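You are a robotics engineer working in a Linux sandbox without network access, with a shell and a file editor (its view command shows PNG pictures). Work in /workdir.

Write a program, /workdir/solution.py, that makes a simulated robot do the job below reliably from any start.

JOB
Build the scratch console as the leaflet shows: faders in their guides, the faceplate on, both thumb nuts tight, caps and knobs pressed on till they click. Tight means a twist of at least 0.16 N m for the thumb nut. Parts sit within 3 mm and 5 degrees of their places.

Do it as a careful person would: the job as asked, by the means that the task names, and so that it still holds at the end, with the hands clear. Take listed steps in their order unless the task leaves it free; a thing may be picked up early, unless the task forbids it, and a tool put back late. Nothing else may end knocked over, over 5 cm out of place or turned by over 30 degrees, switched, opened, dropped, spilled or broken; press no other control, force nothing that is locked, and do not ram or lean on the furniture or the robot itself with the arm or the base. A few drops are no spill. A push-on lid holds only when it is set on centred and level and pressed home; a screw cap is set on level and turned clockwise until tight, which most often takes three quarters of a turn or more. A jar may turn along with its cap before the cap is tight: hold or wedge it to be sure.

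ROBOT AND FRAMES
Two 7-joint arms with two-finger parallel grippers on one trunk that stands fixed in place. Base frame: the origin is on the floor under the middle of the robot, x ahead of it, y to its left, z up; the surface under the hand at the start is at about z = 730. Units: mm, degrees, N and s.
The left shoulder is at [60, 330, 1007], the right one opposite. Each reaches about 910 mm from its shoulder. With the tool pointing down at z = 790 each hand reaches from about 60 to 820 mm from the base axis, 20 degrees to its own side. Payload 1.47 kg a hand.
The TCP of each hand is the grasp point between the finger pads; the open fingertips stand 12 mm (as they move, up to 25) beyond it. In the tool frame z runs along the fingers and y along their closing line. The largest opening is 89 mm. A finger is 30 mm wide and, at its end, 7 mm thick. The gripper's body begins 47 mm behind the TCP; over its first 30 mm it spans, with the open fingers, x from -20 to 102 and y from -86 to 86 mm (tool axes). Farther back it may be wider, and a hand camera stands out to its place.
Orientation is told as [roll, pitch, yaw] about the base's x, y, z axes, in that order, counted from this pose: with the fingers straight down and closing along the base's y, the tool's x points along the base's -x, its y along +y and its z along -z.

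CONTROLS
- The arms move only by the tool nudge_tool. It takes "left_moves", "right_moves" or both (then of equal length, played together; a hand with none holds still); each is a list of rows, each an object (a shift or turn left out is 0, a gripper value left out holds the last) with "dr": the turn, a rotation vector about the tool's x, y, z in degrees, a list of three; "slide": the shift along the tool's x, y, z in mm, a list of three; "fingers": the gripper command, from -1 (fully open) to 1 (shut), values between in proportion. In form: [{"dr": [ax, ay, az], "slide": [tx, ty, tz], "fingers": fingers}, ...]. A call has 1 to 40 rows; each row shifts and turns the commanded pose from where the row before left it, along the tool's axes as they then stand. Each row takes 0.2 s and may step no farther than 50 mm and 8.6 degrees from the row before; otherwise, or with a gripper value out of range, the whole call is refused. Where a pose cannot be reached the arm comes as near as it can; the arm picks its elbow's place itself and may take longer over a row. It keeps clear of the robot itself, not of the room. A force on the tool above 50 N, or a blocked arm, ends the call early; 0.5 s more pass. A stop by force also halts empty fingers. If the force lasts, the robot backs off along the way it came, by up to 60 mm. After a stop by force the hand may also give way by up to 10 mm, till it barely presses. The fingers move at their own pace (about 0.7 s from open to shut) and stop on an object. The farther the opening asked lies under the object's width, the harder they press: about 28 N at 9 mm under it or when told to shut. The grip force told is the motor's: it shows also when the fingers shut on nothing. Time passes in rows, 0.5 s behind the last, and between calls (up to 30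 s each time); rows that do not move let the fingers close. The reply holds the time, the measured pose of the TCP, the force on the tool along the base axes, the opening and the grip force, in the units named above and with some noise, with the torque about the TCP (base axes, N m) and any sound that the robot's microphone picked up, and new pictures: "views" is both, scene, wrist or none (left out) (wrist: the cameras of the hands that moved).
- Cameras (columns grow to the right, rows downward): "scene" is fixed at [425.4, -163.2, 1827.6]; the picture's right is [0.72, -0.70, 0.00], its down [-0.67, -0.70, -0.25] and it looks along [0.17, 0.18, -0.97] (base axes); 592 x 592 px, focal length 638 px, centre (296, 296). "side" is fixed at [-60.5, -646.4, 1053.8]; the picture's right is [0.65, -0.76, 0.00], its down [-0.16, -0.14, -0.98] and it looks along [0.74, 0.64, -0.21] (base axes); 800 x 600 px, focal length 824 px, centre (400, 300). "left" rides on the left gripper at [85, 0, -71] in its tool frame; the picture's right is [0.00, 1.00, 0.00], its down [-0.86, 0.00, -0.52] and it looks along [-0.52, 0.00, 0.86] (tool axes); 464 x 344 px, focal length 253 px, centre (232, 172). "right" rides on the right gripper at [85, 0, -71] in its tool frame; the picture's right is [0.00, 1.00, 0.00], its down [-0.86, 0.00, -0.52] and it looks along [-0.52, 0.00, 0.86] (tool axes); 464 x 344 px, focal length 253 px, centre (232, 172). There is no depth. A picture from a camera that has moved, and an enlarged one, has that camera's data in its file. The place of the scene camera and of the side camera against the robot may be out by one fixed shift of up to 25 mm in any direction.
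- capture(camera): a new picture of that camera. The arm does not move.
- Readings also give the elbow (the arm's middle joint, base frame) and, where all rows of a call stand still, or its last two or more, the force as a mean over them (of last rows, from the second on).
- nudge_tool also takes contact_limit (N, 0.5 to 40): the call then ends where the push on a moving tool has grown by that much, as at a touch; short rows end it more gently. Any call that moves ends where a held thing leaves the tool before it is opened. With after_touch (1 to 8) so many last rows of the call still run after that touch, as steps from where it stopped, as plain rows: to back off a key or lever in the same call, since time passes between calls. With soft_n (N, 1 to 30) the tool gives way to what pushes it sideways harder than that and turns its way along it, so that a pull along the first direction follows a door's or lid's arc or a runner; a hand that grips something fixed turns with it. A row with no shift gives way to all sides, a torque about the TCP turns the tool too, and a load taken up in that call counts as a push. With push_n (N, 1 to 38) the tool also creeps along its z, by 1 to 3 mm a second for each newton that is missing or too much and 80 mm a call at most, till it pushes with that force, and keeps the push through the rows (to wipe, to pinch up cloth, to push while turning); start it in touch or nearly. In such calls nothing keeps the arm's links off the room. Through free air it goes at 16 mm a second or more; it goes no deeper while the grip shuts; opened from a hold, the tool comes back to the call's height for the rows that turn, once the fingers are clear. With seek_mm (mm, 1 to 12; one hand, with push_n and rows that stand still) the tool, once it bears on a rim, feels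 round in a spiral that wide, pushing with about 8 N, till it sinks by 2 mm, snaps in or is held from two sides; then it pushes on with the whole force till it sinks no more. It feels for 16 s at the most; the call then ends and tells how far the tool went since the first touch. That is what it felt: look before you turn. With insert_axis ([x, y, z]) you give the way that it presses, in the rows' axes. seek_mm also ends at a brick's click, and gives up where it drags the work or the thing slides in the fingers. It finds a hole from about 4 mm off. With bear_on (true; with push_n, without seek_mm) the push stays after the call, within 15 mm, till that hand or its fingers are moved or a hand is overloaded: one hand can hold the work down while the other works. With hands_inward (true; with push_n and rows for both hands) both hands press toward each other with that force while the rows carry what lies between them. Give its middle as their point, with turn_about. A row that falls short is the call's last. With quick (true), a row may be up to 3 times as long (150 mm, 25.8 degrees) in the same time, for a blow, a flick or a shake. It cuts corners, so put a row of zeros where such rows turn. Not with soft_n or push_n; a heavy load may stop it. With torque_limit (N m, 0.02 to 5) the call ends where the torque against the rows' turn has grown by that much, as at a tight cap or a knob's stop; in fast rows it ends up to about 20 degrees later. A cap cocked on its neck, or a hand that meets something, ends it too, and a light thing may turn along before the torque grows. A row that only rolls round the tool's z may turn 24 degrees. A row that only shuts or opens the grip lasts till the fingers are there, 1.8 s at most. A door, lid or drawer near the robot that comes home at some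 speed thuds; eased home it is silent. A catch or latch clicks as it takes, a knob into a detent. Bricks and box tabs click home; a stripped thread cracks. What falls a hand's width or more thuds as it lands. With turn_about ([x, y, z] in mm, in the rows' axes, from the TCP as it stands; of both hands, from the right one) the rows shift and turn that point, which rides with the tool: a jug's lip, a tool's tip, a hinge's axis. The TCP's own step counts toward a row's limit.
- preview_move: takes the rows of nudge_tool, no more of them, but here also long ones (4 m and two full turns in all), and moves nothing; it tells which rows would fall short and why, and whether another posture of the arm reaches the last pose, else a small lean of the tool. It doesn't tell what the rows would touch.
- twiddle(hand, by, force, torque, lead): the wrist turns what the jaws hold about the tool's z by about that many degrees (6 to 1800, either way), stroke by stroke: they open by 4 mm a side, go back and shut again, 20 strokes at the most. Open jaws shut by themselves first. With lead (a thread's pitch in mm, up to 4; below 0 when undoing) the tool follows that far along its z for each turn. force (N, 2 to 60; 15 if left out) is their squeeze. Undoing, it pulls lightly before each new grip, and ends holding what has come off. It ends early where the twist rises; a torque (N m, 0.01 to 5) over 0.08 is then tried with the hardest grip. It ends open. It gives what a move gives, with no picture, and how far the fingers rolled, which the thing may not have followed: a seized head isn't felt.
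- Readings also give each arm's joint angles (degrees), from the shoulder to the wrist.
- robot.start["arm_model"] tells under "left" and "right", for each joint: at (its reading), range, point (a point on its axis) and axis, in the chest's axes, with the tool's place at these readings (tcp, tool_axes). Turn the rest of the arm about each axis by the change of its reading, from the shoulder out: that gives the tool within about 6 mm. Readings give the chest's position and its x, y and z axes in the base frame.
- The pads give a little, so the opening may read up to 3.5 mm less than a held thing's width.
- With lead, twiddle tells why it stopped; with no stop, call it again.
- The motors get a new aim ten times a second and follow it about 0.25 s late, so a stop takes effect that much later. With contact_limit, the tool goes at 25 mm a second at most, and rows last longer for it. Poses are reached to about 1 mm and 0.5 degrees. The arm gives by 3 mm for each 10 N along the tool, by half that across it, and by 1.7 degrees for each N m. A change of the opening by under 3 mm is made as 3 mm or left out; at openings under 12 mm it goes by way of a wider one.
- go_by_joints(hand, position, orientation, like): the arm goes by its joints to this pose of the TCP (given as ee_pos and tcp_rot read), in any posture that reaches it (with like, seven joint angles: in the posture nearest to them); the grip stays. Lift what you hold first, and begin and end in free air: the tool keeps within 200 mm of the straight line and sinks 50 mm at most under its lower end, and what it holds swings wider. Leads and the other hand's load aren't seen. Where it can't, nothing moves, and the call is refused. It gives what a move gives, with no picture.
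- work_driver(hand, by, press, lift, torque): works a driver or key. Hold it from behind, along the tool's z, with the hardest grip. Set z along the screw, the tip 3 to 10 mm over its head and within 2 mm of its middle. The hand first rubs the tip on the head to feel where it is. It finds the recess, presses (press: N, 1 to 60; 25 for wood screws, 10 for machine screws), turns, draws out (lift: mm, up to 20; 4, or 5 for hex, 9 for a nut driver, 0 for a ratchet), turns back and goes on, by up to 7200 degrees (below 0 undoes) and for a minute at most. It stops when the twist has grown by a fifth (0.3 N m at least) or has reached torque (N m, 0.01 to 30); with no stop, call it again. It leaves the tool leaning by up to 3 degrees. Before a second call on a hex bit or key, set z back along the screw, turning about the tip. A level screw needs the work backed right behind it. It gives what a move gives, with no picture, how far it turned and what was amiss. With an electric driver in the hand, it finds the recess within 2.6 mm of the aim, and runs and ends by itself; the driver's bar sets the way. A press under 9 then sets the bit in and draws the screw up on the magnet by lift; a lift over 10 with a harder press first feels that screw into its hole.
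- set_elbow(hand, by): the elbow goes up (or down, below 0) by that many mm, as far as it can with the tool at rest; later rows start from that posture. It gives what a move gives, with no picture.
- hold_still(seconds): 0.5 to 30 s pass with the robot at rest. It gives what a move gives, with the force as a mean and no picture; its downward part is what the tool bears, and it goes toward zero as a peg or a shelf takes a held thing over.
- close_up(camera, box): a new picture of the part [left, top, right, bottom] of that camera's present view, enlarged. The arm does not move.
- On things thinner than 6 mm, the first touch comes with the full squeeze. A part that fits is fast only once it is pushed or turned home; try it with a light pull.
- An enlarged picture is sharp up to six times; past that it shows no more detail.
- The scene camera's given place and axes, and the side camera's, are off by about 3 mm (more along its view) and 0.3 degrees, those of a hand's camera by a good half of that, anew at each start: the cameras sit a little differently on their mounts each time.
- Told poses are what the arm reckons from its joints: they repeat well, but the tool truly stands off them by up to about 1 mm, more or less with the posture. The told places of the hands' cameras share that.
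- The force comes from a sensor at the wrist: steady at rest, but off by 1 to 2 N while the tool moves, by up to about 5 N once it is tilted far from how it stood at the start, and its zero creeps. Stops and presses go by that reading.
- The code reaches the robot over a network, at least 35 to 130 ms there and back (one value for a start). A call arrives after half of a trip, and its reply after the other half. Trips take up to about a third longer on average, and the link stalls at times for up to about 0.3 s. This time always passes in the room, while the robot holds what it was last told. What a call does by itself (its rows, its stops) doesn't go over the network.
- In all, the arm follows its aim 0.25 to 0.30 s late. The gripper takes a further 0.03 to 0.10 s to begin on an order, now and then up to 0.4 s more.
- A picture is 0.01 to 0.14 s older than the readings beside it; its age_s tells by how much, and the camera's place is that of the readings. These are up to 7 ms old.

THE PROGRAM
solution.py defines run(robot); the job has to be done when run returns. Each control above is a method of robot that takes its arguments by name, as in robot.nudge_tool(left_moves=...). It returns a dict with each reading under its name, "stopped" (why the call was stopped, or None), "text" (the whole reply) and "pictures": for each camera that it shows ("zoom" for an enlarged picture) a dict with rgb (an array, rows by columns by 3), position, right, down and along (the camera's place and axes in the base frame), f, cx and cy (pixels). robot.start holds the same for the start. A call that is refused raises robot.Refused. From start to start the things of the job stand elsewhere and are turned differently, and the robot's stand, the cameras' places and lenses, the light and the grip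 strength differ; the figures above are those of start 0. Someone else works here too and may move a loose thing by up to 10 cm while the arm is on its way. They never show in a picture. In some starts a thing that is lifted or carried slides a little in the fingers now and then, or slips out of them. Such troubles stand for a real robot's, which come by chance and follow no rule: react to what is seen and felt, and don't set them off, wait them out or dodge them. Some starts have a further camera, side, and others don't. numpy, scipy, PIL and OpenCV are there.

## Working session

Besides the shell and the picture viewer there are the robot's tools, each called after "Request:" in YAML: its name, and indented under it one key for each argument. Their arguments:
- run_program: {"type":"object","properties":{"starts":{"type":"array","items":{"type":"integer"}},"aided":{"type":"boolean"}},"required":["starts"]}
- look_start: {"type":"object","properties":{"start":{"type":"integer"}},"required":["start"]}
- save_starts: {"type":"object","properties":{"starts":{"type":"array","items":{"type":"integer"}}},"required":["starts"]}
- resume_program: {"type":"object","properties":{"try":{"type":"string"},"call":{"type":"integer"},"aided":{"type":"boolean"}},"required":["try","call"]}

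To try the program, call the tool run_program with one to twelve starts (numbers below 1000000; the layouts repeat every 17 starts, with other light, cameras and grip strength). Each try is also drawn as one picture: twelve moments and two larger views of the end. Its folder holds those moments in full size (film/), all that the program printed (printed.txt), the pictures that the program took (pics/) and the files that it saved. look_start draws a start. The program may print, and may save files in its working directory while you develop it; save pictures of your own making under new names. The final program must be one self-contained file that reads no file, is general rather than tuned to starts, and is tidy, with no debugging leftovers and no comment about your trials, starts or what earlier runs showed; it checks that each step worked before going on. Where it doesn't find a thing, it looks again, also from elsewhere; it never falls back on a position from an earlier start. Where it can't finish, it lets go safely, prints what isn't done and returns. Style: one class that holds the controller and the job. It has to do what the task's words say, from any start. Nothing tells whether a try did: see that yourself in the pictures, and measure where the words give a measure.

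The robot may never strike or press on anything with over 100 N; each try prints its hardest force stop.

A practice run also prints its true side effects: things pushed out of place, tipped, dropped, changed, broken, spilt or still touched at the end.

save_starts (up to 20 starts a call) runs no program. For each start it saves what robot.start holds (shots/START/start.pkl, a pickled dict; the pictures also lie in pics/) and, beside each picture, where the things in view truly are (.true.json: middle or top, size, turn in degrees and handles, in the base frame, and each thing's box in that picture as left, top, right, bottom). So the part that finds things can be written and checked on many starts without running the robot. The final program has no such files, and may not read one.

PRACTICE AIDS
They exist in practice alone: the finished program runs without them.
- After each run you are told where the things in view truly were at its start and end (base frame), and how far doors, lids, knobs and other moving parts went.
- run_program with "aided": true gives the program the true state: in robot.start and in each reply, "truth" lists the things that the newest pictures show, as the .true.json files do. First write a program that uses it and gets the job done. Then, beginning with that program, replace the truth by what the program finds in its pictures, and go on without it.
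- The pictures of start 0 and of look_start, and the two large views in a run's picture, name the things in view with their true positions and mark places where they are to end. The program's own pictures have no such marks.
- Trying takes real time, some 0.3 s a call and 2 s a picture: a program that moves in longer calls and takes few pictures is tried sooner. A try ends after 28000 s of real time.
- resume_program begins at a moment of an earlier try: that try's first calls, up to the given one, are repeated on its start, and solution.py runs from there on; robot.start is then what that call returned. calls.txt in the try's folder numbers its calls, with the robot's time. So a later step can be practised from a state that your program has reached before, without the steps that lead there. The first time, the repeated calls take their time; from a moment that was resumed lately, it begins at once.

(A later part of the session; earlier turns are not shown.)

Request:
run_program:
  starts: [1,2,3,5,6,7,10,11,14,15]
  aided: true

```text
start 1: the program ran to its end; ended at 56 s after 60 calls; force stops 0; side effects: none; picture: runs/006_start1/film.png
truly, at the start (base frame, mm): channel fader middle [503.0, 110.0, 751.0], turned 1.0 degrees; channel fader middle [464.0, -356.0, 751.0], turned -172.0 degrees; crossfader middle [683.0, -272.0, 751.0], turned 25.0 degrees; faceplate middle [714.0, 415.0, 740.0], turned 125.0 degrees; channel fader cap middle [710.0, -160.0, 736.0], turned -75.0 degrees; channel fader cap middle [559.0, -224.0, 736.0], turned 10.0 degrees; crossfader cap middle [454.0, -104.0, 736.0], turned -148.0 degrees; thumb nut middle [630.0, -359.0, 739.0], turned -8.0 degrees; thumb nut middle [857.0, -283.0, 739.0], turned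 118.0 degrees; filter knob middle [580.0, -323.0, 740.0], turned -29.0 degrees; master knob middle [638.0, -190.0, 740.0], turned 125.0 degrees; filter knob middle [439.0, -47.0, 740.0], turned 41.0 degrees; console chassis middle [680.0, 50.0, 773.0], turned -90.0 degrees
truly, at the end (base frame, mm): channel fader middle [503.0, 110.0, 751.0], turned 1.0 degrees; channel fader middle [464.0, -356.0, 751.0], turned -172.0 degrees; crossfader middle [683.0, -272.0, 751.0], turned 25.0 degrees; faceplate middle [714.0, 415.0, 740.0], turned 125.0 degrees; channel fader cap middle [710.0, -160.0, 736.0], turned -75.0 degrees; channel fader cap middle [559.0, -224.0, 736.0], turned 10.0 degrees; crossfader cap middle [454.0, -104.0, 736.0], turned -148.0 degrees; thumb nut middle [630.0, -359.0, 739.0], turned -8.0 degrees; thumb nut middle [857.0, -283.0, 739.0], turned 118.0 degrees; filter knob middle [580.0, -323.0, 740.0], turned -29.0 degrees; master knob middle [638.0, -190.0, 740.0], turned 125.0 degrees; filter knob middle [439.0, -47.0, 740.0], turned 41.0 degrees; console chassis middle [680.0, 50.0, 773.0], turned -90.0 degrees
e
right to [ 687.4  -35.3 1005.3] [   0.    31.2 -154.8] at [ 688.1  -35.3 1004.9] [-0.2, 31.1, -154.7] [1.2, 24.8, 28.3, 93.4, -19.1, 34.2, 11.6] F [-0.3, 0.0, 0.2] open 88.8 t 12.9
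right to [ 704.1 -367.9 1005.3] [  0.   31.2 176.6] at [ 702.4 -366.4 1006.2] [0.4, 31.0, 176.8] [-19.0, 13.2, 16.9, 107.0, -8.2, 29.6, 5.8] F [-0.2, -0.2, 0.0] open 88.8 t 16.9
right to [ 444.3 -375.7 1005.3] [  0.   31.2 173.2] at [ 444.7 -375.4 1004. ] [-0.3, 31.4, 173.1] [-16.2, -39.7, 9.7, 156.9, 12.6, 31.4, -9.1] F [0.1, 0.2, 0.1] open 88.8 t 20.5
right to [477.5  84.6 875.3] [   0.    31.2 -135.2] at [478.5  85.6 875.3] [0.1, 31.0, -135.3] [6.0, 20.4, 35.9, 124.1, -45.3, 11.1, 34.9] F [0.0, -0.1, 0.1] open 88.8 t 24.3
right to [ 428.1 -353.7  875.3] [  0.   31.2 176.3] at [ 428.1 -353.7  876.5] [-0.1, 30.8, 176.4] [-3.1, -24.4, -0.8, 171.7, -0.2, 1.9, -0.2] F [-0.2, 0.4, -0.4] open 88.8 t 27.9
right to [ 647.2 -275.3  875.3] [   0.    31.2 -174.7] at [ 647.8 -275.9  874.9] [0.0, 31.3, -174.8] [-4.0, 16.0, 8.1, 127.3, -11.4, 5.7, 9.0] F [-0.3, 0.2, -0.2] open 88.8 t 31.0
right to [ 675.2 -169.1  875.3] [   0.    31.2 -165.3] at [ 675.3 -168.6  875.9] [-0.1, 31.2, -165.4] [4.5, 23.1, 9.4, 116.4, -13.9, 9.8, 10.7] F [-0.3, 0.1, -0.5] open 88.8 t 33.4
right to [ 523.8 -231.5  875.3] [   0.    31.2 -168. ] at [ 523.8 -232.4  875.8] [0.2, 31.0, -167.7] [-2.6, -2.7, 15.6, 151.6, 5.8, 0.0, -4.7] F [-0.2, 0.3, 0.0] open 88.8 t 36.1
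right to [ 422.8 -121.9  875.3] [   0.    31.2 -150.2] at [ 421.9 -121.4  875.2] [0.2, 31.2, -150.3] [21.1, -12.8, 14.2, 162.0, 22.1, -0.7, -15.9] F [0.1, 0.0, 0.0] open 88.8 t 38.7
right to [ 594.  -357.2  875.3] [  0.   31.2 177.1] at [ 595.7 -356.3  875.8] [-0.4, 31.2, 177.1] [-1.6, 7.5, -0.6, 139.0, 4.7, 2.3, -4.1] F [-0.1, 0.0, -0.2] open 88.8 t 41.8
right to [ 821.1 -285.1  875.3] [   0.    31.2 -176.6] at [ 821.4 -285.   874.6] [0.3, 30.6, -176.7] [4.2, 45.1, -1.0, 79.1, 0.6, 25.2, 0.0] F [0.2, 0.3, 0.1] open 88.8 t 44.6
right to [ 544.  -323.5  875.3] [   0.    31.2 -179.2] at [ 545.1 -324.7  874.6] [0.0, 31.2, -178.8] [1.5, -0.5, -0.2, 149.6, 4.1, -0.3, -4.1] F [-0.1, 0.0, 0.1] open 88.8 t 48.5
right to [ 603.  -198.5  875.3] [   0.    31.2 -166.4] at [ 604.3 -198.7  876.5] [-0.2, 31.2, -166.8] [8.6, 11.0, 4.4, 134.0, -4.8, 3.8, 4.1] F [0.0, -0.3, 0.2] open 88.8 t 51.7
right to [410.2 -68.5 875.3] [   0.    31.2 -143.3] at [409.8 -68.8 874.5] [0.2, 31.4, -143.3] [23.4, -9.0, 18.9, 158.3, 24.7, -1.0, -18.7] F [0.2, 0.0, -0.5] open 88.8 t 54.8

start 2: the program ran to its end; ended at 60 s after 60 calls; force stops 0; side effects: none; picture: runs/006_start2/film.png
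truly, at the start (base frame, mm): channel fader middle [529.0, -217.0, 751.0], turned -40.0 degrees; channel fader middle [427.0, -237.0, 751.0], turned 107.0 degrees; crossfader middle [598.0, -306.0, 751.0], turned -106.0 degrees; faceplate middle [462.0, 211.0, 740.0], turned 99.0 degrees; channel fader cap middle [701.0, -474.0, 736.0], turned -27.0 degrees; channel fader cap middle [727.0, -180.0, 736.0], turned 99.0 degrees; crossfader cap middle [714.0, -235.0, 736.0], turned 11.0 degrees; thumb nut middle [347.0, -453.0, 739.0], turned -107.0 degrees; thumb nut middle [714.0, -413.0, 739.0], turned -95.0 degrees; filter knob middle [603.0, -201.0, 740.0], turned 145.0 degrees; master knob middle [407.0, -139.0, 740.0], turned 51.0 degrees; filter knob middle [468.0, -338.0, 740.0], turned 40.0 degrees; console chassis middle [580.0, -50.0, 773.0], turned -90.0 degrees
truly, at the end (base frame, mm): channel fader middle [529.0, -217.0, 751.0], turned -40.0 degrees; channel fader middle [427.0, -237.0, 751.0], turned 107.0 degrees; crossfader middle [598.0, -306.0, 751.0], turned -106.0 degrees; faceplate middle [462.0, 211.0, 740.0], turned 99.0 degrees; channel fader cap middle [701.0, -474.0, 736.0], turned -27.0 degrees; channel fader cap middle [727.0, -180.0, 736.0], turned 99.0 degrees; crossfader cap middle [714.0, -235.0, 736.0], turned 11.0 degrees; thumb nut middle [347.0, -453.0, 739.0], turned -107.0 degrees; thumb nut middle [714.0, -413.0, 739.0], turned -95.0 degrees; filter knob middle [603.0, -201.0, 740.0], turned 145.0 degrees; master knob middle [407.0, -139.0, 740.0], turned 51.0 degrees; filter knob middle [468.0, -338.0, 740.0], turned 40.0 degrees; console chassis middle [580.0, -50.0, 773.0], turned -90.0 degrees
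 to [ 687.4  -35.3 1005.3] [   0.    31.2 -154.8] at [ 687.2  -35.2 1005.4] [0.2, 30.7, -154.7] [2.2, 24.7, 27.3, 93.0, -19.0, 35.0, 11.7] F [0.1, 0.9, 0.6] open 88.8 t 13.0
right to [ 704.1 -367.9 1005.3] [  0.   31.2 176.6] at [ 703.5 -367.  1004.5] [-0.3, 31.4, 176.6] [-18.9, 13.3, 16.5, 107.3, -6.9, 28.6, 4.7] F [0.1, 0.8, 0.2] open 88.8 t 17.3
right to [ 444.3 -375.7 1005.3] [  0.   31.2 173.2] at [ 444.3 -374.4 1004.9] [0.0, 31.3, 173.2] [-17.5, -40.0, 11.2, 156.8, 13.7, 31.9, -9.7] F [0.5, 0.8, 0.1] open 88.8 t 21.2
right to [ 494.  -225.4  875.3] [   0.    31.2 -166.5] at [ 493.7 -225.   875.4] [-0.1, 31.0, -166.7] [-0.3, -7.5, 18.1, 156.5, 19.7, -0.4, -14.7] F [-0.1, 0.2, 0.3] open 88.8 t 24.1
right to [ 392.1 -245.8  875.3] [   0.    31.2 -165.8] at [ 392.2 -246.5  874.8] [-0.2, 31.4, -165.9] [10.7, -31.3, 12.2, 176.0, 28.2, 4.0, -18.8] F [0.2, 0.7, 0.1] open 88.8 t 26.7
right to [ 562.  -307.6  875.3] [   0.    31.2 -177.4] at [ 562.8 -308.2  875.4] [0.2, 31.0, -177.3] [-13.9, 2.4, 15.3, 145.7, -6.0, 1.0, 4.7] F [0.0, 0.8, 0.3] open 88.8 t 29.9
right to [ 665.9 -466.1  875.3] [  0.   31.2 167.3] at [ 666.5 -465.4  875.4] [0.1, 31.1, 167.6] [-22.1, 20.8, 8.6, 119.9, -12.3, 8.6, 9.2] F [0.4, 1.1, 0.1] open 88.8 t 32.9
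right to [ 691.9 -187.9  875.3] [   0.    31.2 -167.3] at [ 693.  -189.6  875.1] [-0.2, 31.2, -168.0] [-0.2, 25.4, 12.1, 113.1, -18.3, 11.4, 14.2] F [0.2, -0.1, 0.2] open 88.8 t 36.2
right to [ 678.4 -240.2  875.3] [   0.    31.2 -171.7] at [ 679.  -239.7  875.7] [0.0, 31.2, -171.7] [-4.4, 21.7, 11.6, 118.8, -17.0, 9.1, 12.9] F [0.1, 0.4, 0.2] open 88.8 t 39.4
right to [ 313.9 -438.8  875.3] [  0.   31.2 156.8] at [ 344.3 -422.6  875.3] [-0.1, 31.5, 159.6] [-4.7, -50.8, -32.3, 181.4, -57.5, 21.0, 37.5] F [0.2, 1.1, 0.1] open 88.8 t 44.4
right to [ 678.3 -408.5  875.3] [  0.   31.2 172.8] at [ 678.1 -409.5  873.6] [0.1, 31.1, 172.7] [7.3, 21.8, -13.4, 119.1, 19.2, 9.1, -14.7] F [0.2, 0.9, 0.0] open 88.8 t 48.9
right to [ 568.  -209.3  875.3] [   0.    31.2 -166.6] at [ 567.8 -208.4  875. ] [-0.1, 30.9, -166.5] [25.3, 5.5, -10.6, 141.7, 8.6, 2.0, -6.9] F [0.1, 0.5, -0.1] open 88.8 t 53.1
right to [ 375.5 -156.4  875.3] [   0.    31.2 -151.2] at [ 376.2 -156.8  874.4] [0.3, 31.4, -151.0] [28.0, -26.1, 1.8, 173.7, 2.9, 1.1, -2.0] F [0.5, 0.2, 0.2] open 88.8 t 56.2
right to [ 432.  -337.3  875.3] [  0.   31.2 178.9] at [ 431.4 -337.5  875.4] [-0.3, 31.0, 179.0] [-0.2, -23.4, -0.9, 171.4, 1.1, 1.0, -1.3] F [0.4, 0.8, 0.4] open 88.8 t 59.2

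start 3: the program ran to its end; ended at 58 s after 60 calls; force stops 0; side effects: none; picture: runs/006_start3/film.png
truly, at the start (base frame, mm): channel fader middle [718.0, -178.0, 751.0], turned -17.0 degrees; channel fader middle [624.0, -210.0, 751.0], turned -163.0 degrees; crossfader middle [771.0, -281.0, 751.0], turned 94.0 degrees; faceplate middle [534.0, 310.0, 740.0], turned 54.0 degrees; channel fader cap middle [530.0, -279.0, 736.0], turned -127.0 degrees; channel fader cap middle [532.0, -179.0, 736.0], turned -137.0 degrees; crossfader cap middle [425.0, -34.0, 736.0], turned -138.0 degrees; thumb nut middle [337.0, -142.0, 739.0], turned 31.0 degrees; thumb nut middle [589.0, -330.0, 739.0], turned -18.0 degrees; filter knob middle [421.0, -224.0, 740.0], turned -6.0 degrees; master knob middle [823.0, -355.0, 740.0], turned -150.0 degrees; filter knob middle [838.0, -58.0, 740.0], turned 56.0 degrees; console chassis middle [630.0, 0.0, 773.0], turned -90.0 degrees
truly, at the end (base frame, mm): channel fader middle [718.0, -178.0, 751.0], turned -17.0 degrees; channel fader middle [624.0, -210.0, 751.0], turned -163.0 degrees; crossfader middle [771.0, -281.0, 751.0], turned 94.0 degrees; faceplate middle [534.0, 310.0, 740.0], turned 54.0 degrees; channel fader cap middle [530.0, -279.0, 736.0], turned -127.0 degrees; channel fader cap middle [532.0, -179.0, 736.0], turned -137.0 degrees; crossfader cap middle [425.0, -34.0, 736.0], turned -138.0 degrees; thumb nut middle [337.0, -142.0, 739.0], turned 31.0 degrees; thumb nut middle [589.0, -330.0, 739.0], turned -18.0 degrees; filter knob middle [421.0, -224.0, 740.0], turned -6.0 degrees; master knob middle [823.0, -355.0, 740.0], turned -150.0 degrees; filter knob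 middle [838.0, -58.0, 740.0], turned 56.0 degrees; console leaflet middle [972.0, -41.0, 863.0], turned -90.0 degrees; console chassis middle [630.0, 0.0, 773.0], turned -90.0 degrees
    31.2 -154.8] at [ 687.6  -35.  1005.8] [-0.1, 30.8, -155.0] [2.6, 24.5, 26.7, 93.1, -18.2, 34.8, 11.4] F [0.4, 0.5, 0.3] open 88.8 t 12.4
right to [ 704.1 -367.9 1005.3] [  0.   31.2 176.6] at [ 704.5 -367.7 1005.3] [-0.2, 31.3, 176.8] [-18.3, 13.4, 15.9, 107.0, -6.3, 28.8, 3.9] F [0.3, 0.3, 0.5] open 88.8 t 15.5
right to [ 444.3 -375.7 1005.3] [  0.   31.2 173.2] at [ 444.2 -374.2 1004.9] [0.0, 31.2, 173.0] [-17.7, -40.1, 11.4, 156.8, 13.8, 32.0, -9.6] F [0.0, -0.3, 0.2] open 88.8 t 18.4
right to [ 682.9 -186.1  875.3] [   0.    31.2 -167. ] at [ 682.6 -187.8  875.7] [-0.2, 31.2, -167.1] [-9.7, 25.2, 21.6, 114.6, -29.9, 12.0, 22.2] F [-0.2, -0.2, 0.2] open 88.8 t 22.2
right to [ 588.8 -217.5  875.3] [   0.    31.2 -168. ] at [ 588.4 -217.6  874.9] [0.0, 31.3, -168.2] [-16.2, 9.5, 24.6, 137.2, -26.2, 3.3, 21.0] F [-0.1, -0.1, 0.1] open 88.8 t 25.2
right to [ 735.1 -283.5  875.3] [   0.    31.2 -176.1] at [ 734.4 -282.5  875.8] [0.2, 31.4, -175.8] [-13.3, 30.5, 17.6, 105.5, -26.2, 15.0, 19.0] F [0.1, 0.0, 0.5] open 88.8 t 28.4
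right to [ 494.2 -282.9  875.3] [  -0.    31.2 -173.8] at [ 494.7 -283.   876.3] [0.1, 30.9, -173.7] [-11.6, -9.5, 23.9, 157.5, 28.7, 0.6, -21.8] F [0.0, -0.2, 0.3] open 88.8 t 32.8
right to [ 497.7 -190.   875.3] [   0.    31.2 -162.3] at [ 496.6 -189.6  875. ] [0.2, 31.2, -162.1] [-8.9, -5.5, 31.5, 154.0, 23.2, -0.3, -17.8] F [-0.4, -0.3, 0.5] open 88.8 t 35.8
right to [397.  -56.7 875.3] [   0.    31.2 -141. ] at [397.2 -57.7 875.5] [0.3, 31.4, -141.0] [16.3, -10.1, 30.8, 157.6, 37.9, 0.2, -28.7] F [0.0, -0.3, 0.3] open 88.8 t 38.3
right to [ 307.2 -162.2  875.3] [   0.    31.2 -145.8] at [ 307.  -161.9  875.5] [-0.3, 31.2, -145.9] [55.6, -54.9, -43.5, 179.9, -67.0, 27.5, 39.6] F [-0.3, -0.4, 0.3] open 88.8 t 42.4
right to [ 553.  -330.   875.3] [  0.   31.2 180. ] at [ 552.4 -329.5  874.2] [0.2, 31.2, -179.8] [97.2, -9.3, -104.6, 143.7, -53.0, 4.9, 41.6] F [0.0, -0.1, 0.4] open 88.8 t 46.3
right to [ 386.5 -234.1  875.3] [   0.    31.2 -163.6] at [ 386.5 -234.5  875.8] [-0.3, 31.4, -163.7] [49.8, -41.4, -50.8, 170.3, -76.4, 22.0, 51.2] F [-0.2, 0.2, 0.6] open 88.8 t 49.7
right to [ 787.  -353.8  875.3] [  0.   31.2 178.1] at [ 787.1 -353.8  875.7] [0.0, 31.0, 178.4] [142.6, -49.4, -133.6, 87.1, -58.3, 32.8, 34.0] F [-0.1, -0.3, 0.4] open 88.8 t 53.5
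right to [804.  -69.9 875.3] [   0.    31.2 -160.7] at [805.5 -69.3 874.1] [0.2, 31.1, -160.9] [171.5, -63.1, -129.9, 64.4, -61.1, 42.7, 27.8] F [-0.4, 0.6, -0.1] open 88.8 t 56.6

start 5: the program ran to its end; ended at 58 s after 60 calls; force stops 0; side effects: none; picture: runs/006_start5/film.png
truly, at the start (base frame, mm): channel fader middle [727.0, -283.0, 751.0], turned -71.0 degrees; channel fader middle [610.0, -296.0, 751.0], turned -85.0 degrees; crossfader middle [477.0, -227.0, 751.0], turned 22.0 degrees; faceplate middle [638.0, 292.0, 740.0], turned 171.0 degrees; channel fader cap middle [486.0, 79.0, 736.0], turned 75.0 degrees; channel fader cap middle [737.0, -149.0, 736.0], turned -43.0 degrees; crossfader cap middle [569.0, -240.0, 736.0], turned 167.0 degrees; thumb nut middle [547.0, -346.0, 739.0], turned -116.0 degrees; thumb nut middle [491.0, -531.0, 739.0], turned -35.0 degrees; filter knob middle [568.0, -509.0, 740.0], turned -66.0 degrees; master knob middle [414.0, -222.0, 740.0], turned -131.0 degrees; filter knob middle [614.0, -386.0, 740.0], turned -139.0 degrees; console chassis middle [580.0, -50.0, 773.0], turned -90.0 degrees
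truly, at the end (base frame, mm): channel fader middle [727.0, -283.0, 751.0], turned -71.0 degrees; channel fader middle [610.0, -296.0, 751.0], turned -85.0 degrees; crossfader middle [477.0, -227.0, 751.0], turned 22.0 degrees; faceplate middle [638.0, 292.0, 740.0], turned 171.0 degrees; channel fader cap middle [486.0, 79.0, 736.0], turned 75.0 degrees; channel fader cap middle [737.0, -149.0, 736.0], turned -43.0 degrees; crossfader cap middle [569.0, -240.0, 736.0], turned 167.0 degrees; thumb nut middle [547.0, -346.0, 739.0], turned -116.0 degrees; thumb nut middle [491.0, -531.0, 739.0], turned -35.0 degrees; filter knob middle [568.0, -509.0, 740.0], turned -66.0 degrees; master knob middle [414.0, -222.0, 740.0], turned -131.0 degrees; filter knob middle [614.0, -386.0, 740.0], turned -139.0 degrees; console chassis middle [580.0, -50.0, 773.0], turned -90.0 degrees
3] [   0.    31.2 -154.8] at [ 687.6  -35.5 1004.8] [-0.2, 31.2, -155.0] [2.4, 24.3, 26.7, 93.7, -18.0, 33.8, 11.3] F [-0.3, -0.2, -0.2] open 88.8 t 13.0
right to [ 704.1 -367.9 1005.3] [  0.   31.2 176.6] at [ 704.1 -367.6 1005.2] [-0.3, 31.1, 176.8] [-18.5, 13.5, 16.0, 106.8, -6.2, 29.1, 3.8] F [-0.1, 0.2, 0.3] open 88.8 t 16.2
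right to [ 444.3 -375.7 1005.3] [  0.   31.2 173.2] at [ 443.7 -373.6 1005.5] [-0.1, 31.1, 172.9] [-17.4, -40.2, 11.2, 156.6, 13.4, 32.4, -9.1] F [0.2, -0.3, 0.1] open 88.8 t 19.3
right to [ 691.1 -285.5  875.3] [   0.    31.2 -176. ] at [ 691.5 -286.5  875.9] [0.2, 31.0, -176.0] [-13.2, 23.4, 16.1, 116.3, -23.6, 11.0, 18.0] F [0.4, -0.5, 0.4] open 88.8 t 22.4
right to [ 574.1 -298.2  875.3] [   0.    31.2 -176.5] at [ 575.3 -297.8  875. ] [-0.3, 31.5, -176.3] [-23.5, 5.1, 24.8, 143.2, -13.2, 0.8, 9.9] F [-0.1, -0.1, 0.0] open 88.8 t 25.8
right to [ 442.1 -235.6  875.3] [   0.    31.2 -166.1] at [ 441.6 -234.8  875.6] [0.3, 31.1, -166.2] [-1.7, -18.2, 26.6, 164.3, 44.9, 2.1, -32.4] F [0.0, -0.5, -0.1] open 88.8 t 29.4
right to [460.   54.1 875.3] [   0.    31.2 -136.2] at [459.2  54.6 875. ] [0.1, 31.1, -136.3] [-7.2, 16.9, 46.7, 131.0, -52.1, 9.7, 40.7] F [-0.2, 0.2, 0.5] open 88.8 t 33.2
right to [ 702.2 -158.3  875.3] [   0.    31.2 -165. ] at [ 703.2 -157.6  874.5] [-0.3, 30.9, -164.8] [-18.6, 33.7, 35.3, 105.7, -46.0, 19.5, 31.7] F [-0.1, 0.0, -0.1] open 88.8 t 36.8
right to [ 533.6 -246.3  875.3] [   0.    31.2 -170. ] at [ 533.1 -245.6  875.1] [-0.4, 31.2, -170.2] [-56.7, -3.0, 71.5, 149.3, 26.2, 0.6, -20.5] F [0.1, -0.1, 0.1] open 88.8 t 40.4
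right to [ 511.  -344.8  875.3] [  0.   31.2 178.1] at [ 511.6 -345.3  875.8] [-0.1, 31.5, 178.2] [-44.2, -7.9, 50.9, 152.9, 47.3, 1.4, -37.1] F [0.2, -0.2, -0.1] open 88.8 t 43.0
right to [ 458.4 -515.8  875.3] [  0.   31.2 155. ] at [ 457.8 -515.9  875.9] [0.0, 31.0, 155.0] [-55.9, -9.7, 39.2, 155.5, 43.3, 1.8, -33.3] F [-0.1, -0.3, 0.3] open 88.8 t 46.0
right to [ 534.  -497.   875.3] [  0.   31.2 160.6] at [ 534.4 -497.3  876.2] [0.0, 31.2, 160.3] [-77.3, 4.5, 53.3, 144.6, -28.4, 1.8, 22.7] F [0.0, -0.2, 0.3] open 88.8 t 48.9
right to [ 379.6 -232.5  875.3] [   0.    31.2 -163. ] at [ 379.2 -232.5  874.7] [0.2, 31.1, -163.1] [-7.2, -38.2, 41.9, 172.6, 68.0, 16.3, -45.0] F [0.0, -0.3, 0.2] open 88.8 t 52.9
right to [ 578.2 -382.4  875.3] [  0.   31.2 174.2] at [ 579.2 -382.9  876.6] [0.2, 31.3, 174.2] [-47.2, 7.0, 37.0, 140.7, -30.1, 2.9, 23.9] F [-0.1, -0.5, 0.0] open 88.8 t 56.8

start 6: the program ran to its end; ended at 56 s after 60 calls; force stops 0; side effects: none; picture: runs/006_start6/film.png
truly, at the start (base frame, mm): channel fader middle [676.0, -454.0, 751.0], turned 74.0 degrees; channel fader middle [725.0, -327.0, 751.0], turned 45.0 degrees; crossfader middle [715.0, -527.0, 751.0], turned 69.0 degrees; faceplate middle [635.0, 250.0, 740.0], turned 19.0 degrees; channel fader cap middle [557.0, -215.0, 736.0], turned -65.0 degrees; channel fader cap middle [391.0, -300.0, 736.0], turned -173.0 degrees; crossfader cap middle [470.0, -416.0, 736.0], turned -170.0 degrees; thumb nut middle [578.0, -367.0, 739.0], turned 84.0 degrees; thumb nut middle [570.0, -322.0, 739.0], turned 161.0 degrees; filter knob middle [558.0, -265.0, 740.0], turned -160.0 degrees; master knob middle [338.0, -178.0, 740.0], turned 49.0 degrees; filter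 knob middle [504.0, -491.0, 740.0], turned -128.0 degrees; console chassis middle [630.0, -50.0, 773.0], turned -90.0 degrees
truly, at the end (base frame, mm): channel fader middle [676.0, -454.0, 751.0], turned 74.0 degrees; channel fader middle [725.0, -327.0, 751.0], turned 45.0 degrees; crossfader middle [715.0, -527.0, 751.0], turned 69.0 degrees; faceplate middle [635.0, 250.0, 740.0], turned 19.0 degrees; channel fader cap middle [557.0, -215.0, 736.0], turned -65.0 degrees; channel fader cap middle [391.0, -300.0, 736.0], turned -173.0 degrees; crossfader cap middle [470.0, -416.0, 736.0], turned -170.0 degrees; thumb nut middle [578.0, -367.0, 739.0], turned 84.0 degrees; thumb nut middle [570.0, -322.0, 739.0], turned 161.0 degrees; filter knob middle [558.0, -265.0, 740.0], turned -160.0 degrees; master knob middle [338.0, -178.0, 740.0], turned 49.0 degrees; filter knob middle [504.0, -491.0, 740.0], turned -128.0 degrees
 0.    31.2 -154.8] at [ 687.1  -34.3 1004. ] [0.1, 30.8, -154.8] [1.8, 24.8, 27.8, 93.1, -19.3, 34.8, 12.0] F [-0.4, 0.5, 0.4] open 88.8 t 13.1
right to [ 704.1 -367.9 1005.3] [  0.   31.2 176.6] at [ 704.2 -368.  1004.6] [-0.6, 31.1, 176.5] [-19.6, 13.7, 17.2, 106.8, -6.6, 29.1, 4.3] F [-0.1, -0.5, -0.1] open 88.8 t 16.4
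right to [ 444.3 -375.7 1005.3] [  0.   31.2 173.2] at [ 444.6 -375.1 1005.1] [0.2, 31.4, 173.3] [-17.8, -40.1, 11.4, 156.8, 13.8, 31.8, -9.9] F [-0.2, -0.3, 0.0] open 88.8 t 19.3
right to [ 640.7 -446.9  875.3] [  0.   31.2 168.6] at [ 640.1 -447.3  875.5] [0.1, 30.7, 168.5] [-23.0, 16.4, 10.3, 126.3, -14.5, 7.1, 11.5] F [-0.1, 0.4, 0.6] open 88.8 t 22.1
right to [ 689.  -327.2  875.3] [   0.    31.2 -179.7] at [ 688.4 -327.4  875.1] [0.0, 31.2, -179.9] [-12.5, 22.2, 11.7, 118.0, -17.7, 9.5, 13.6] F [-0.5, 0.0, -0.2] open 88.8 t 24.5
right to [ 680.5 -516.6  875.3] [ -0.   31.2 163.3] at [ 681.3 -516.6  875.6] [0.4, 31.1, 163.7] [-24.7, 25.0, 7.5, 113.2, -12.3, 11.2, 9.2] F [-0.1, 0.0, 0.0] open 88.8 t 28.2
right to [ 521.9 -223.1  875.3] [   0.    31.2 -167. ] at [ 522.3 -223.6  875.6] [0.0, 31.5, -167.0] [-19.0, -2.8, 35.0, 151.6, 15.1, -0.7, -11.8] F [-0.1, 0.2, 0.2] open 88.8 t 32.5
right to [ 355.1 -303.2  875.3] [   0.    31.2 -174.8] at [ 355.7 -302.1  875.4] [0.0, 31.2, -174.9] [26.8, -56.1, -43.5, 180.3, -67.4, 28.7, 40.2] F [-0.4, 0.0, 0.2] open 88.8 t 36.9
right to [ 434.8 -408.6  875.3] [  0.   31.2 168.2] at [ 435.2 -409.3  874.9] [-0.3, 31.0, 168.3] [28.8, -27.7, -54.4, 161.8, -74.0, 14.0, 53.1] F [-0.1, 0.1, 0.1] open 88.8 t 39.4
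right to [ 542.1 -364.4  875.3] [  0.   31.2 175.9] at [ 542.6 -364.7  875.7] [0.2, 31.2, 175.5] [71.9, -3.0, -80.8, 148.5, -27.9, 1.0, 22.6] F [-0.2, 0.0, 0.4] open 88.8 t 42.1
right to [ 534.  -322.6  875.3] [   0.    31.2 -179.1] at [ 533.9 -322.   875.2] [0.2, 31.3, -178.7] [65.4, -4.9, -71.1, 149.6, -37.2, 1.1, 28.9] F [-0.2, 0.0, 0.0] open 88.8 t 44.2
right to [ 522.3 -269.7  875.3] [   0.    31.2 -172.6] at [ 522.7 -270.3  875.6] [-0.2, 31.3, -172.7] [64.6, -6.3, -64.5, 150.7, -40.3, 1.4, 31.3] F [0.2, 0.0, 0.5] open 88.8 t 46.3
right to [ 306.4 -195.3  875.3] [   0.    31.2 -151.3] at [ 307.6 -193.6  876.1] [-0.2, 31.2, -151.7] [71.7, -98.9, -68.2, 181.3, -89.9, 76.0, 45.6] F [-0.4, 0.4, 0.1] open 88.8 t 51.1
right to [ 470.2 -478.7  875.3] [  0.   31.2 160.1] at [ 470.6 -479.3  874.8] [-0.3, 31.0, 160.1] [62.5, -88.4, -78.6, 151.2, -104.6, 75.8, 56.4] F [0.2, -0.3, 0.4] open 88.8 t 54.6

start 7: the program ran to its end; ended at 56 s after 60 calls; force stops 0; side effects: none; picture: runs/006_start7/film.png
truly, at the start (base frame, mm): channel fader middle [791.0, -77.0, 751.0], turned -102.0 degrees; channel fader middle [670.0, -84.0, 751.0], turned -26.0 degrees; crossfader middle [671.0, -178.0, 751.0], turned 117.0 degrees; faceplate middle [689.0, 437.0, 740.0], turned -128.0 degrees; channel fader cap middle [563.0, -220.0, 736.0], turned -97.0 degrees; channel fader cap middle [558.0, -277.0, 736.0], turned -10.0 degrees; crossfader cap middle [407.0, 51.0, 736.0], turned 110.0 degrees; thumb nut middle [727.0, -246.0, 739.0], turned 2.0 degrees; thumb nut middle [533.0, -64.0, 739.0], turned -72.0 degrees; filter knob middle [759.0, -174.0, 740.0], turned -142.0 degrees; master knob middle [811.0, -198.0, 740.0], turned -150.0 degrees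; filter knob middle [594.0, -71.0, 740.0], turned -178.0 degrees; console chassis middle [680.0, 100.0, 773.0], turned -90.0 degrees
truly, at the end (base frame, mm): channel fader middle [791.0, -77.0, 751.0], turned -102.0 degrees; channel fader middle [670.0, -84.0, 751.0], turned -26.0 degrees; crossfader middle [671.0, -178.0, 751.0], turned 117.0 degrees; faceplate middle [689.0, 437.0, 740.0], turned -128.0 degrees; channel fader cap middle [563.0, -220.0, 736.0], turned -97.0 degrees; channel fader cap middle [558.0, -277.0, 736.0], turned -10.0 degrees; crossfader cap middle [407.0, 51.0, 736.0], turned 110.0 degrees; thumb nut middle [727.0, -246.0, 739.0], turned 2.0 degrees; thumb nut middle [533.0, -64.0, 739.0], turned -72.0 degrees; filter knob middle [759.0, -174.0, 740.0], turned -142.0 degrees; master knob middle [811.0, -198.0, 740.0], turned -150.0 degrees; filter knob middle [594.0, -71.0, 740.0], turned -178.0 degrees; console chassis middle [680.0, 100.0, 773.0], turned -90.0 degrees; console leaflet middle [990.0, 56.0, 863.0], turned -83.0 degrees
ht to [ 687.4  -35.3 1005.3] [   0.    31.2 -154.8] at [ 686.7  -36.  1006.8] [0.1, 31.4, -155.2] [2.4, 24.0, 26.8, 94.0, -18.7, 33.8, 12.1] F [0.1, 0.2, 0.3] open 88.8 t 13.1
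right to [ 704.1 -367.9 1005.3] [  0.   31.2 176.6] at [ 705.  -368.  1006.6] [0.1, 31.0, 177.1] [-18.4, 13.6, 16.1, 106.4, -6.8, 29.6, 4.1] F [0.2, -0.4, 0.3] open 88.8 t 17.2
right to [ 444.3 -375.7 1005.3] [  0.   31.2 173.2] at [ 444.  -376.5 1004.8] [0.0, 31.2, 173.3] [-17.6, -39.9, 10.8, 156.7, 13.8, 32.0, -10.4] F [0.1, -0.4, 0.2] open 88.8 t 20.0
right to [757.  -88.8 875.3] [   0.    31.2 -160.9] at [757.7 -88.5 876.4] [0.1, 31.3, -161.1] [-1.0, 43.1, 24.7, 86.5, -34.1, 24.7, 21.7] F [0.5, -0.1, 0.9] open 88.8 t 23.5
right to [636.6 -97.5 875.3] [   0.    31.2 -158. ] at [636.8 -98.3 875.3] [-0.1, 31.1, -158.0] [-5.4, 23.3, 25.7, 118.1, -35.1, 11.4, 26.3] F [0.2, -0.1, 0.6] open 88.8 t 25.9
right to [ 636.1 -186.7  875.3] [   0.    31.2 -166. ] at [ 636.3 -185.4  875.8] [0.2, 31.4, -165.9] [-11.8, 18.3, 23.3, 124.8, -32.7, 8.2, 25.5] F [-0.1, 0.2, 0.4] open 88.8 t 28.7
right to [ 527.8 -227.7  875.3] [   0.    31.2 -167.7] at [ 527.6 -228.7  874.8] [-0.1, 31.1, -167.7] [-28.9, -2.1, 43.9, 150.5, 15.1, 0.0, -12.0] F [-0.8, 0.1, 0.2] open 88.8 t 32.0
right to [ 522.2 -280.8  875.3] [   0.    31.2 -173.9] at [ 522.2 -280.7  875.2] [-0.2, 31.1, -173.9] [-25.6, -4.5, 36.5, 152.5, 25.4, 0.2, -19.9] F [0.1, 0.3, 0.1] open 88.8 t 34.0
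right to [382.8  24.4 875.3] [   0.    31.2 -132.3] at [383.5  24.5 875.3] [0.2, 31.4, -132.3] [-6.1, -2.4, 56.9, 150.4, 16.3, -0.5, -12.5] F [0.1, -0.1, 0.1] open 88.8 t 37.5
right to [ 691.3 -250.5  875.3] [   0.    31.2 -172.8] at [ 691.  -249.3  874.6] [0.1, 31.0, -172.7] [-9.4, 24.0, 15.7, 115.6, -23.3, 11.1, 17.7] F [0.0, -0.1, 0.6] open 88.8 t 42.0
right to [501.6 -81.6 875.3] [   0.    31.2 -150.6] at [500.7 -82.2 875.1] [0.2, 31.2, -150.8] [-5.6, 3.5, 32.1, 145.0, -17.3, 1.0, 14.0] F [0.0, -0.5, 0.8] open 88.8 t 45.7
right to [ 723.9 -181.8  875.3] [   0.    31.2 -167.4] at [ 724.7 -180.   874.9] [0.0, 30.7, -167.0] [-4.8, 31.7, 18.2, 103.6, -25.1, 16.5, 17.5] F [0.3, 0.3, 0.3] open 88.8 t 48.6
right to [ 775.5 -204.2  875.3] [   0.    31.2 -170. ] at [ 775.3 -204.1  876. ] [0.1, 31.1, -170.1] [-4.4, 39.2, 16.7, 91.0, -23.9, 21.2, 16.0] F [-0.1, 0.3, 0.4] open 88.8 t 50.6
right to [561.6 -86.7 875.3] [   0.    31.2 -154.1] at [562.6 -87.6 875.9] [0.0, 31.3, -154.3] [0.2, 12.1, 22.3, 133.4, -26.2, 4.6, 20.7] F [-0.2, 0.2, 0.5] open 88.8 t 54.2

start 10: the program ran to its end; ended at 53 s after 60 calls; force stops 0; side effects: none; picture: runs/006_start10/film.png
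truly, at the start (base frame, mm): channel fader middle [688.0, -108.0, 751.0], turned 140.0 degrees; channel fader middle [640.0, -300.0, 751.0], turned 65.0 degrees; crossfader middle [379.0, -322.0, 751.0], turned -172.0 degrees; faceplate middle [484.0, 337.0, 740.0], turned -11.0 degrees; channel fader cap middle [589.0, -136.0, 736.0], turned -128.0 degrees; channel fader cap middle [697.0, -187.0, 736.0], turned 58.0 degrees; crossfader cap middle [487.0, -120.0, 736.0], turned 103.0 degrees; thumb nut middle [638.0, -215.0, 739.0], turned 126.0 degrees; thumb nut middle [554.0, -206.0, 739.0], turned 27.0 degrees; filter knob middle [541.0, -126.0, 740.0], turned -61.0 degrees; master knob middle [422.0, -207.0, 740.0], turned 44.0 degrees; filter knob middle [558.0, -262.0, 740.0], turned -101.0 degrees; console chassis middle [580.0, 50.0, 773.0], turned -90.0 degrees
truly, at the end (base frame, mm): channel fader middle [688.0, -108.0, 751.0], turned 140.0 degrees; channel fader middle [640.0, -300.0, 751.0], turned 65.0 degrees; crossfader middle [379.0, -322.0, 751.0], turned -172.0 degrees; faceplate middle [484.0, 337.0, 740.0], turned -11.0 degrees; channel fader cap middle [589.0, -136.0, 736.0], turned -128.0 degrees; channel fader cap middle [697.0, -187.0, 736.0], turned 58.0 degrees; crossfader cap middle [487.0, -120.0, 736.0], turned 103.0 degrees; thumb nut middle [638.0, -215.0, 739.0], turned 126.0 degrees; thumb nut middle [554.0, -206.0, 739.0], turned 27.0 degrees; filter knob middle [541.0, -126.0, 740.0], turned -61.0 degrees; master knob middle [422.0, -207.0, 740.0], turned 44.0 degrees; filter knob middle [558.0, -262.0, 740.0], turned -101.0 degrees; console chassis middle [580.0, 50.0, 773.0], turned -90.0 degrees
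7.3  -34.9 1003.9] [-0.1, 31.0, -154.9] [2.3, 24.6, 27.0, 93.4, -18.3, 34.3, 11.4] F [0.0, -0.1, -0.3] open 89.0 t 12.8
right to [ 704.1 -367.9 1005.3] [  0.   31.2 176.6] at [ 704.3 -366.8 1005.2] [-0.5, 31.5, 176.3] [-18.6, 13.4, 16.2, 107.3, -6.5, 28.5, 4.5] F [0.5, 0.3, -0.3] open 89.0 t 16.1
right to [ 444.3 -375.7 1005.3] [  0.   31.2 173.2] at [ 444.1 -376.2 1005.7] [0.0, 31.0, 173.2] [-17.5, -39.9, 10.9, 156.5, 13.4, 32.3, -9.8] F [0.3, -0.1, -0.3] open 89.0 t 19.2
right to [ 654.1 -120.   875.3] [   0.    31.2 -160.5] at [ 652.9 -118.9  874.5] [0.2, 31.1, -160.4] [-5.3, 24.3, 23.5, 116.3, -34.2, 11.9, 26.0] F [0.0, 0.0, -0.4] open 89.0 t 22.5
right to [ 604.  -301.9  875.3] [   0.    31.2 -177. ] at [ 604.4 -302.1  875.2] [-0.2, 31.2, -177.1] [-24.1, 10.1, 23.8, 136.3, -23.5, 3.6, 18.4] F [0.0, 0.2, -0.1] open 89.0 t 25.6
right to [ 343.  -322.9  875.3] [   0.    31.2 -178.6] at [ 359.5 -321.4  875.9] [-0.2, 31.2, -178.4] [15.7, -50.9, -34.2, 181.1, -56.2, 20.9, 33.0] F [-0.2, -0.2, -0.2] open 89.0 t 29.8
right to [ 555.2 -148.4  875.3] [   0.    31.2 -159.9] at [ 555.6 -149.3  874.3] [0.4, 31.1, -159.8] [48.0, 7.2, -25.1, 140.3, 18.3, 2.3, -14.3] F [0.0, -0.5, 0.1] open 89.0 t 33.3
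right to [ 661.9 -194.9  875.3] [   0.    31.2 -167.3] at [ 662.5 -194.7  875.3] [-0.3, 30.9, -167.5] [35.9, 21.8, -21.7, 119.3, 30.7, 10.7, -23.4] F [0.4, -0.6, -0.1] open 89.0 t 35.8
right to [ 454.7 -135.9  875.3] [   0.    31.2 -153.8] at [ 454.9 -136.1  875.2] [0.3, 31.6, -153.8] [33.3, -8.4, -11.4, 158.1, -20.0, -1.4, 15.5] F [-0.3, 0.0, -0.5] open 89.0 t 38.6
right to [ 602.7 -222.   875.3] [   0.    31.2 -168.7] at [ 602.9 -221.5  875. ] [-0.2, 31.2, -168.8] [39.6, 11.8, -24.7, 134.0, 29.2, 4.7, -23.0] F [-0.2, -0.3, -0.3] open 89.0 t 41.5
right to [ 519.1 -214.8  875.3] [   0.    31.2 -165.9] at [ 519.8 -214.7  875.1] [0.3, 30.9, -165.6] [47.9, -2.9, -36.9, 151.1, -16.3, 0.4, 12.5] F [-0.3, 0.0, -0.2] open 89.0 t 43.9
right to [ 507.9 -140.1  875.3] [   0.    31.2 -157. ] at [ 508.  -139.7  875. ] [0.2, 31.2, -157.1] [55.8, -0.4, -33.6, 149.3, -4.7, -0.2, 4.0] F [-0.2, 0.4, -0.3] open 89.0 t 46.2
right to [ 387.9 -218.6  875.3] [   0.    31.2 -161.2] at [ 387.9 -218.8  875.2] [-0.1, 31.2, -161.1] [30.0, -30.4, -25.4, 173.0, -48.9, 6.5, 32.7] F [0.2, -0.1, -0.2] open 89.0 t 49.0
right to [ 522.3 -266.9  875.3] [   0.    31.2 -172.2] at [ 522.3 -267.4  875.7] [0.0, 31.4, -172.2] [43.5, -4.5, -40.7, 152.3, -25.4, -0.2, 19.7] F [-0.2, -0.1, -0.2] open 89.0 t 51.8

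start 11: the program ran to its end; ended at 54 s after 60 calls; force stops 0; side effects: none; picture: runs/006_start11/film.png
truly, at the start (base frame, mm): channel fader middle [508.0, -68.0, 751.0], turned 178.0 degrees; channel fader middle [614.0, -209.0, 751.0], turned 109.0 degrees; crossfader middle [730.0, -321.0, 751.0], turned 134.0 degrees; faceplate middle [589.0, 449.0, 740.0], turned -57.0 degrees; channel fader cap middle [718.0, -191.0, 736.0], turned 36.0 degrees; channel fader cap middle [567.0, -114.0, 736.0], turned 71.0 degrees; crossfader cap middle [424.0, 132.0, 736.0], turned 67.0 degrees; thumb nut middle [413.0, 2.0, 739.0], turned 108.0 degrees; thumb nut middle [701.0, -94.0, 739.0], turned -72.0 degrees; filter knob middle [797.0, 26.0, 740.0], turned 166.0 degrees; master knob middle [521.0, -305.0, 740.0], turned -50.0 degrees; filter knob middle [748.0, -51.0, 740.0], turned 118.0 degrees; console chassis middle [630.0, 100.0, 773.0], turned -90.0 degrees
truly, at the end (base frame, mm): channel fader middle [508.0, -68.0, 751.0], turned 178.0 degrees; channel fader middle [614.0, -209.0, 751.0], turned 109.0 degrees; crossfader middle [730.0, -321.0, 751.0], turned 134.0 degrees; faceplate middle [589.0, 449.0, 740.0], turned -57.0 degrees; channel fader cap middle [718.0, -191.0, 736.0], turned 36.0 degrees; channel fader cap middle [567.0, -114.0, 736.0], turned 71.0 degrees; crossfader cap middle [424.0, 132.0, 736.0], turned 67.0 degrees; thumb nut middle [413.0, 2.0, 739.0], turned 108.0 degrees; thumb nut middle [701.0, -94.0, 739.0], turned -72.0 degrees; filter knob middle [797.0, 26.0, 740.0], turned 166.0 degrees; master knob middle [521.0, -305.0, 740.0], turned -50.0 degrees; filter knob middle [748.0, -51.0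, 740.0], turned 118.0 degrees; console chassis middle [630.0, 100.0, 773.0], turned -90.0 degrees; console leaflet middle [962.0, 184.0, 863.0], turned -89.0 degrees
ght to [ 687.4  -35.3 1005.3] [   0.    31.2 -154.8] at [ 687.5  -36.4 1005.3] [0.3, 31.1, -154.7] [3.9, 24.0, 25.0, 93.7, -17.4, 34.0, 10.8] F [0.0, -0.4, -0.4] open 88.7 t 12.8
right to [ 704.1 -367.9 1005.3] [  0.   31.2 176.6] at [ 703.1 -367.  1004.2] [-0.6, 31.1, 176.4] [-20.4, 13.5, 18.2, 107.1, -7.0, 29.0, 4.7] F [0.2, 0.2, 0.0] open 88.7 t 16.1
right to [ 444.3 -375.7 1005.3] [  0.   31.2 173.2] at [ 443.8 -375.2 1005.8] [0.3, 31.2, 173.2] [-17.2, -40.1, 10.9, 156.7, 12.8, 32.0, -9.0] F [0.0, -0.4, -0.1] open 88.7 t 19.1
right to [476.9 -86.2 875.3] [   0.    31.2 -149.7] at [477.2 -86.5 875.7] [-0.2, 31.3, -150.0] [1.4, -1.1, 29.9, 149.9, 5.8, -0.2, -4.3] F [0.1, -0.2, -0.3] open 88.7 t 23.1
right to [ 578.8 -216.7  875.3] [   0.    31.2 -167.7] at [ 580.2 -215.3  874.6] [-0.1, 30.9, -167.5] [-2.7, 7.4, 13.5, 139.5, -11.1, 2.5, 8.6] F [-0.1, 0.1, 0.3] open 88.7 t 26.5
right to [ 694.  -321.5  875.3] [   0.    31.2 -179.2] at [ 695.6 -320.6  876.3] [-0.1, 30.9, -178.9] [-10.4, 23.0, 10.5, 116.2, -14.1, 10.5, 10.2] F [0.4, -0.2, 0.1] open 88.7 t 29.1
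right to [ 682.8 -198.4  875.3] [   0.    31.2 -168.1] at [ 683.1 -197.6  875.1] [0.0, 31.3, -168.0] [-0.4, 23.5, 11.5, 116.1, -17.3, 9.9, 13.2] F [0.3, 0.0, 0.1] open 88.7 t 31.6
right to [ 533.9 -128.1  875.3] [   0.    31.2 -156.9] at [ 533.6 -127.9  874.7] [-0.1, 31.3, -157.2] [0.7, 4.7, 20.2, 143.3, -13.9, 1.0, 11.3] F [0.2, -0.3, -0.3] open 88.7 t 34.4
right to [401.7 103.7 875.3] [   0.    31.2 -128.2] at [401.7 103.  875. ] [0.4, 31.1, -127.8] [24.1, 11.4, 24.1, 134.5, -28.4, 4.6, 22.2] F [0.4, -0.2, 0.2] open 88.7 t 37.4
right to [386.8 -22.7 875.3] [   0.    31.2 -136.8] at [386.6 -23.4 875.4] [-0.3, 31.2, -136.9] [24.5, -7.2, 24.3, 155.7, 27.6, -0.2, -21.3] F [0.0, -0.9, -0.2] open 88.7 t 39.8
right to [ 667.2 -106.4  875.3] [   0.    31.2 -159.8] at [ 667.6 -106.1  874.3] [-0.2, 31.1, -159.7] [14.1, 24.8, 5.8, 113.7, -7.6, 10.6, 5.4] F [0.4, -0.1, 0.2] open 88.7 t 43.0
right to [764.6  10.3 875.3] [   0.    31.2 -154.2] at [765.    9.5 874.3] [0.1, 30.8, -154.3] [21.4, 49.8, 6.2, 71.2, -8.6, 28.5, 4.9] F [0.2, -0.3, -0.4] open 88.7 t 45.7
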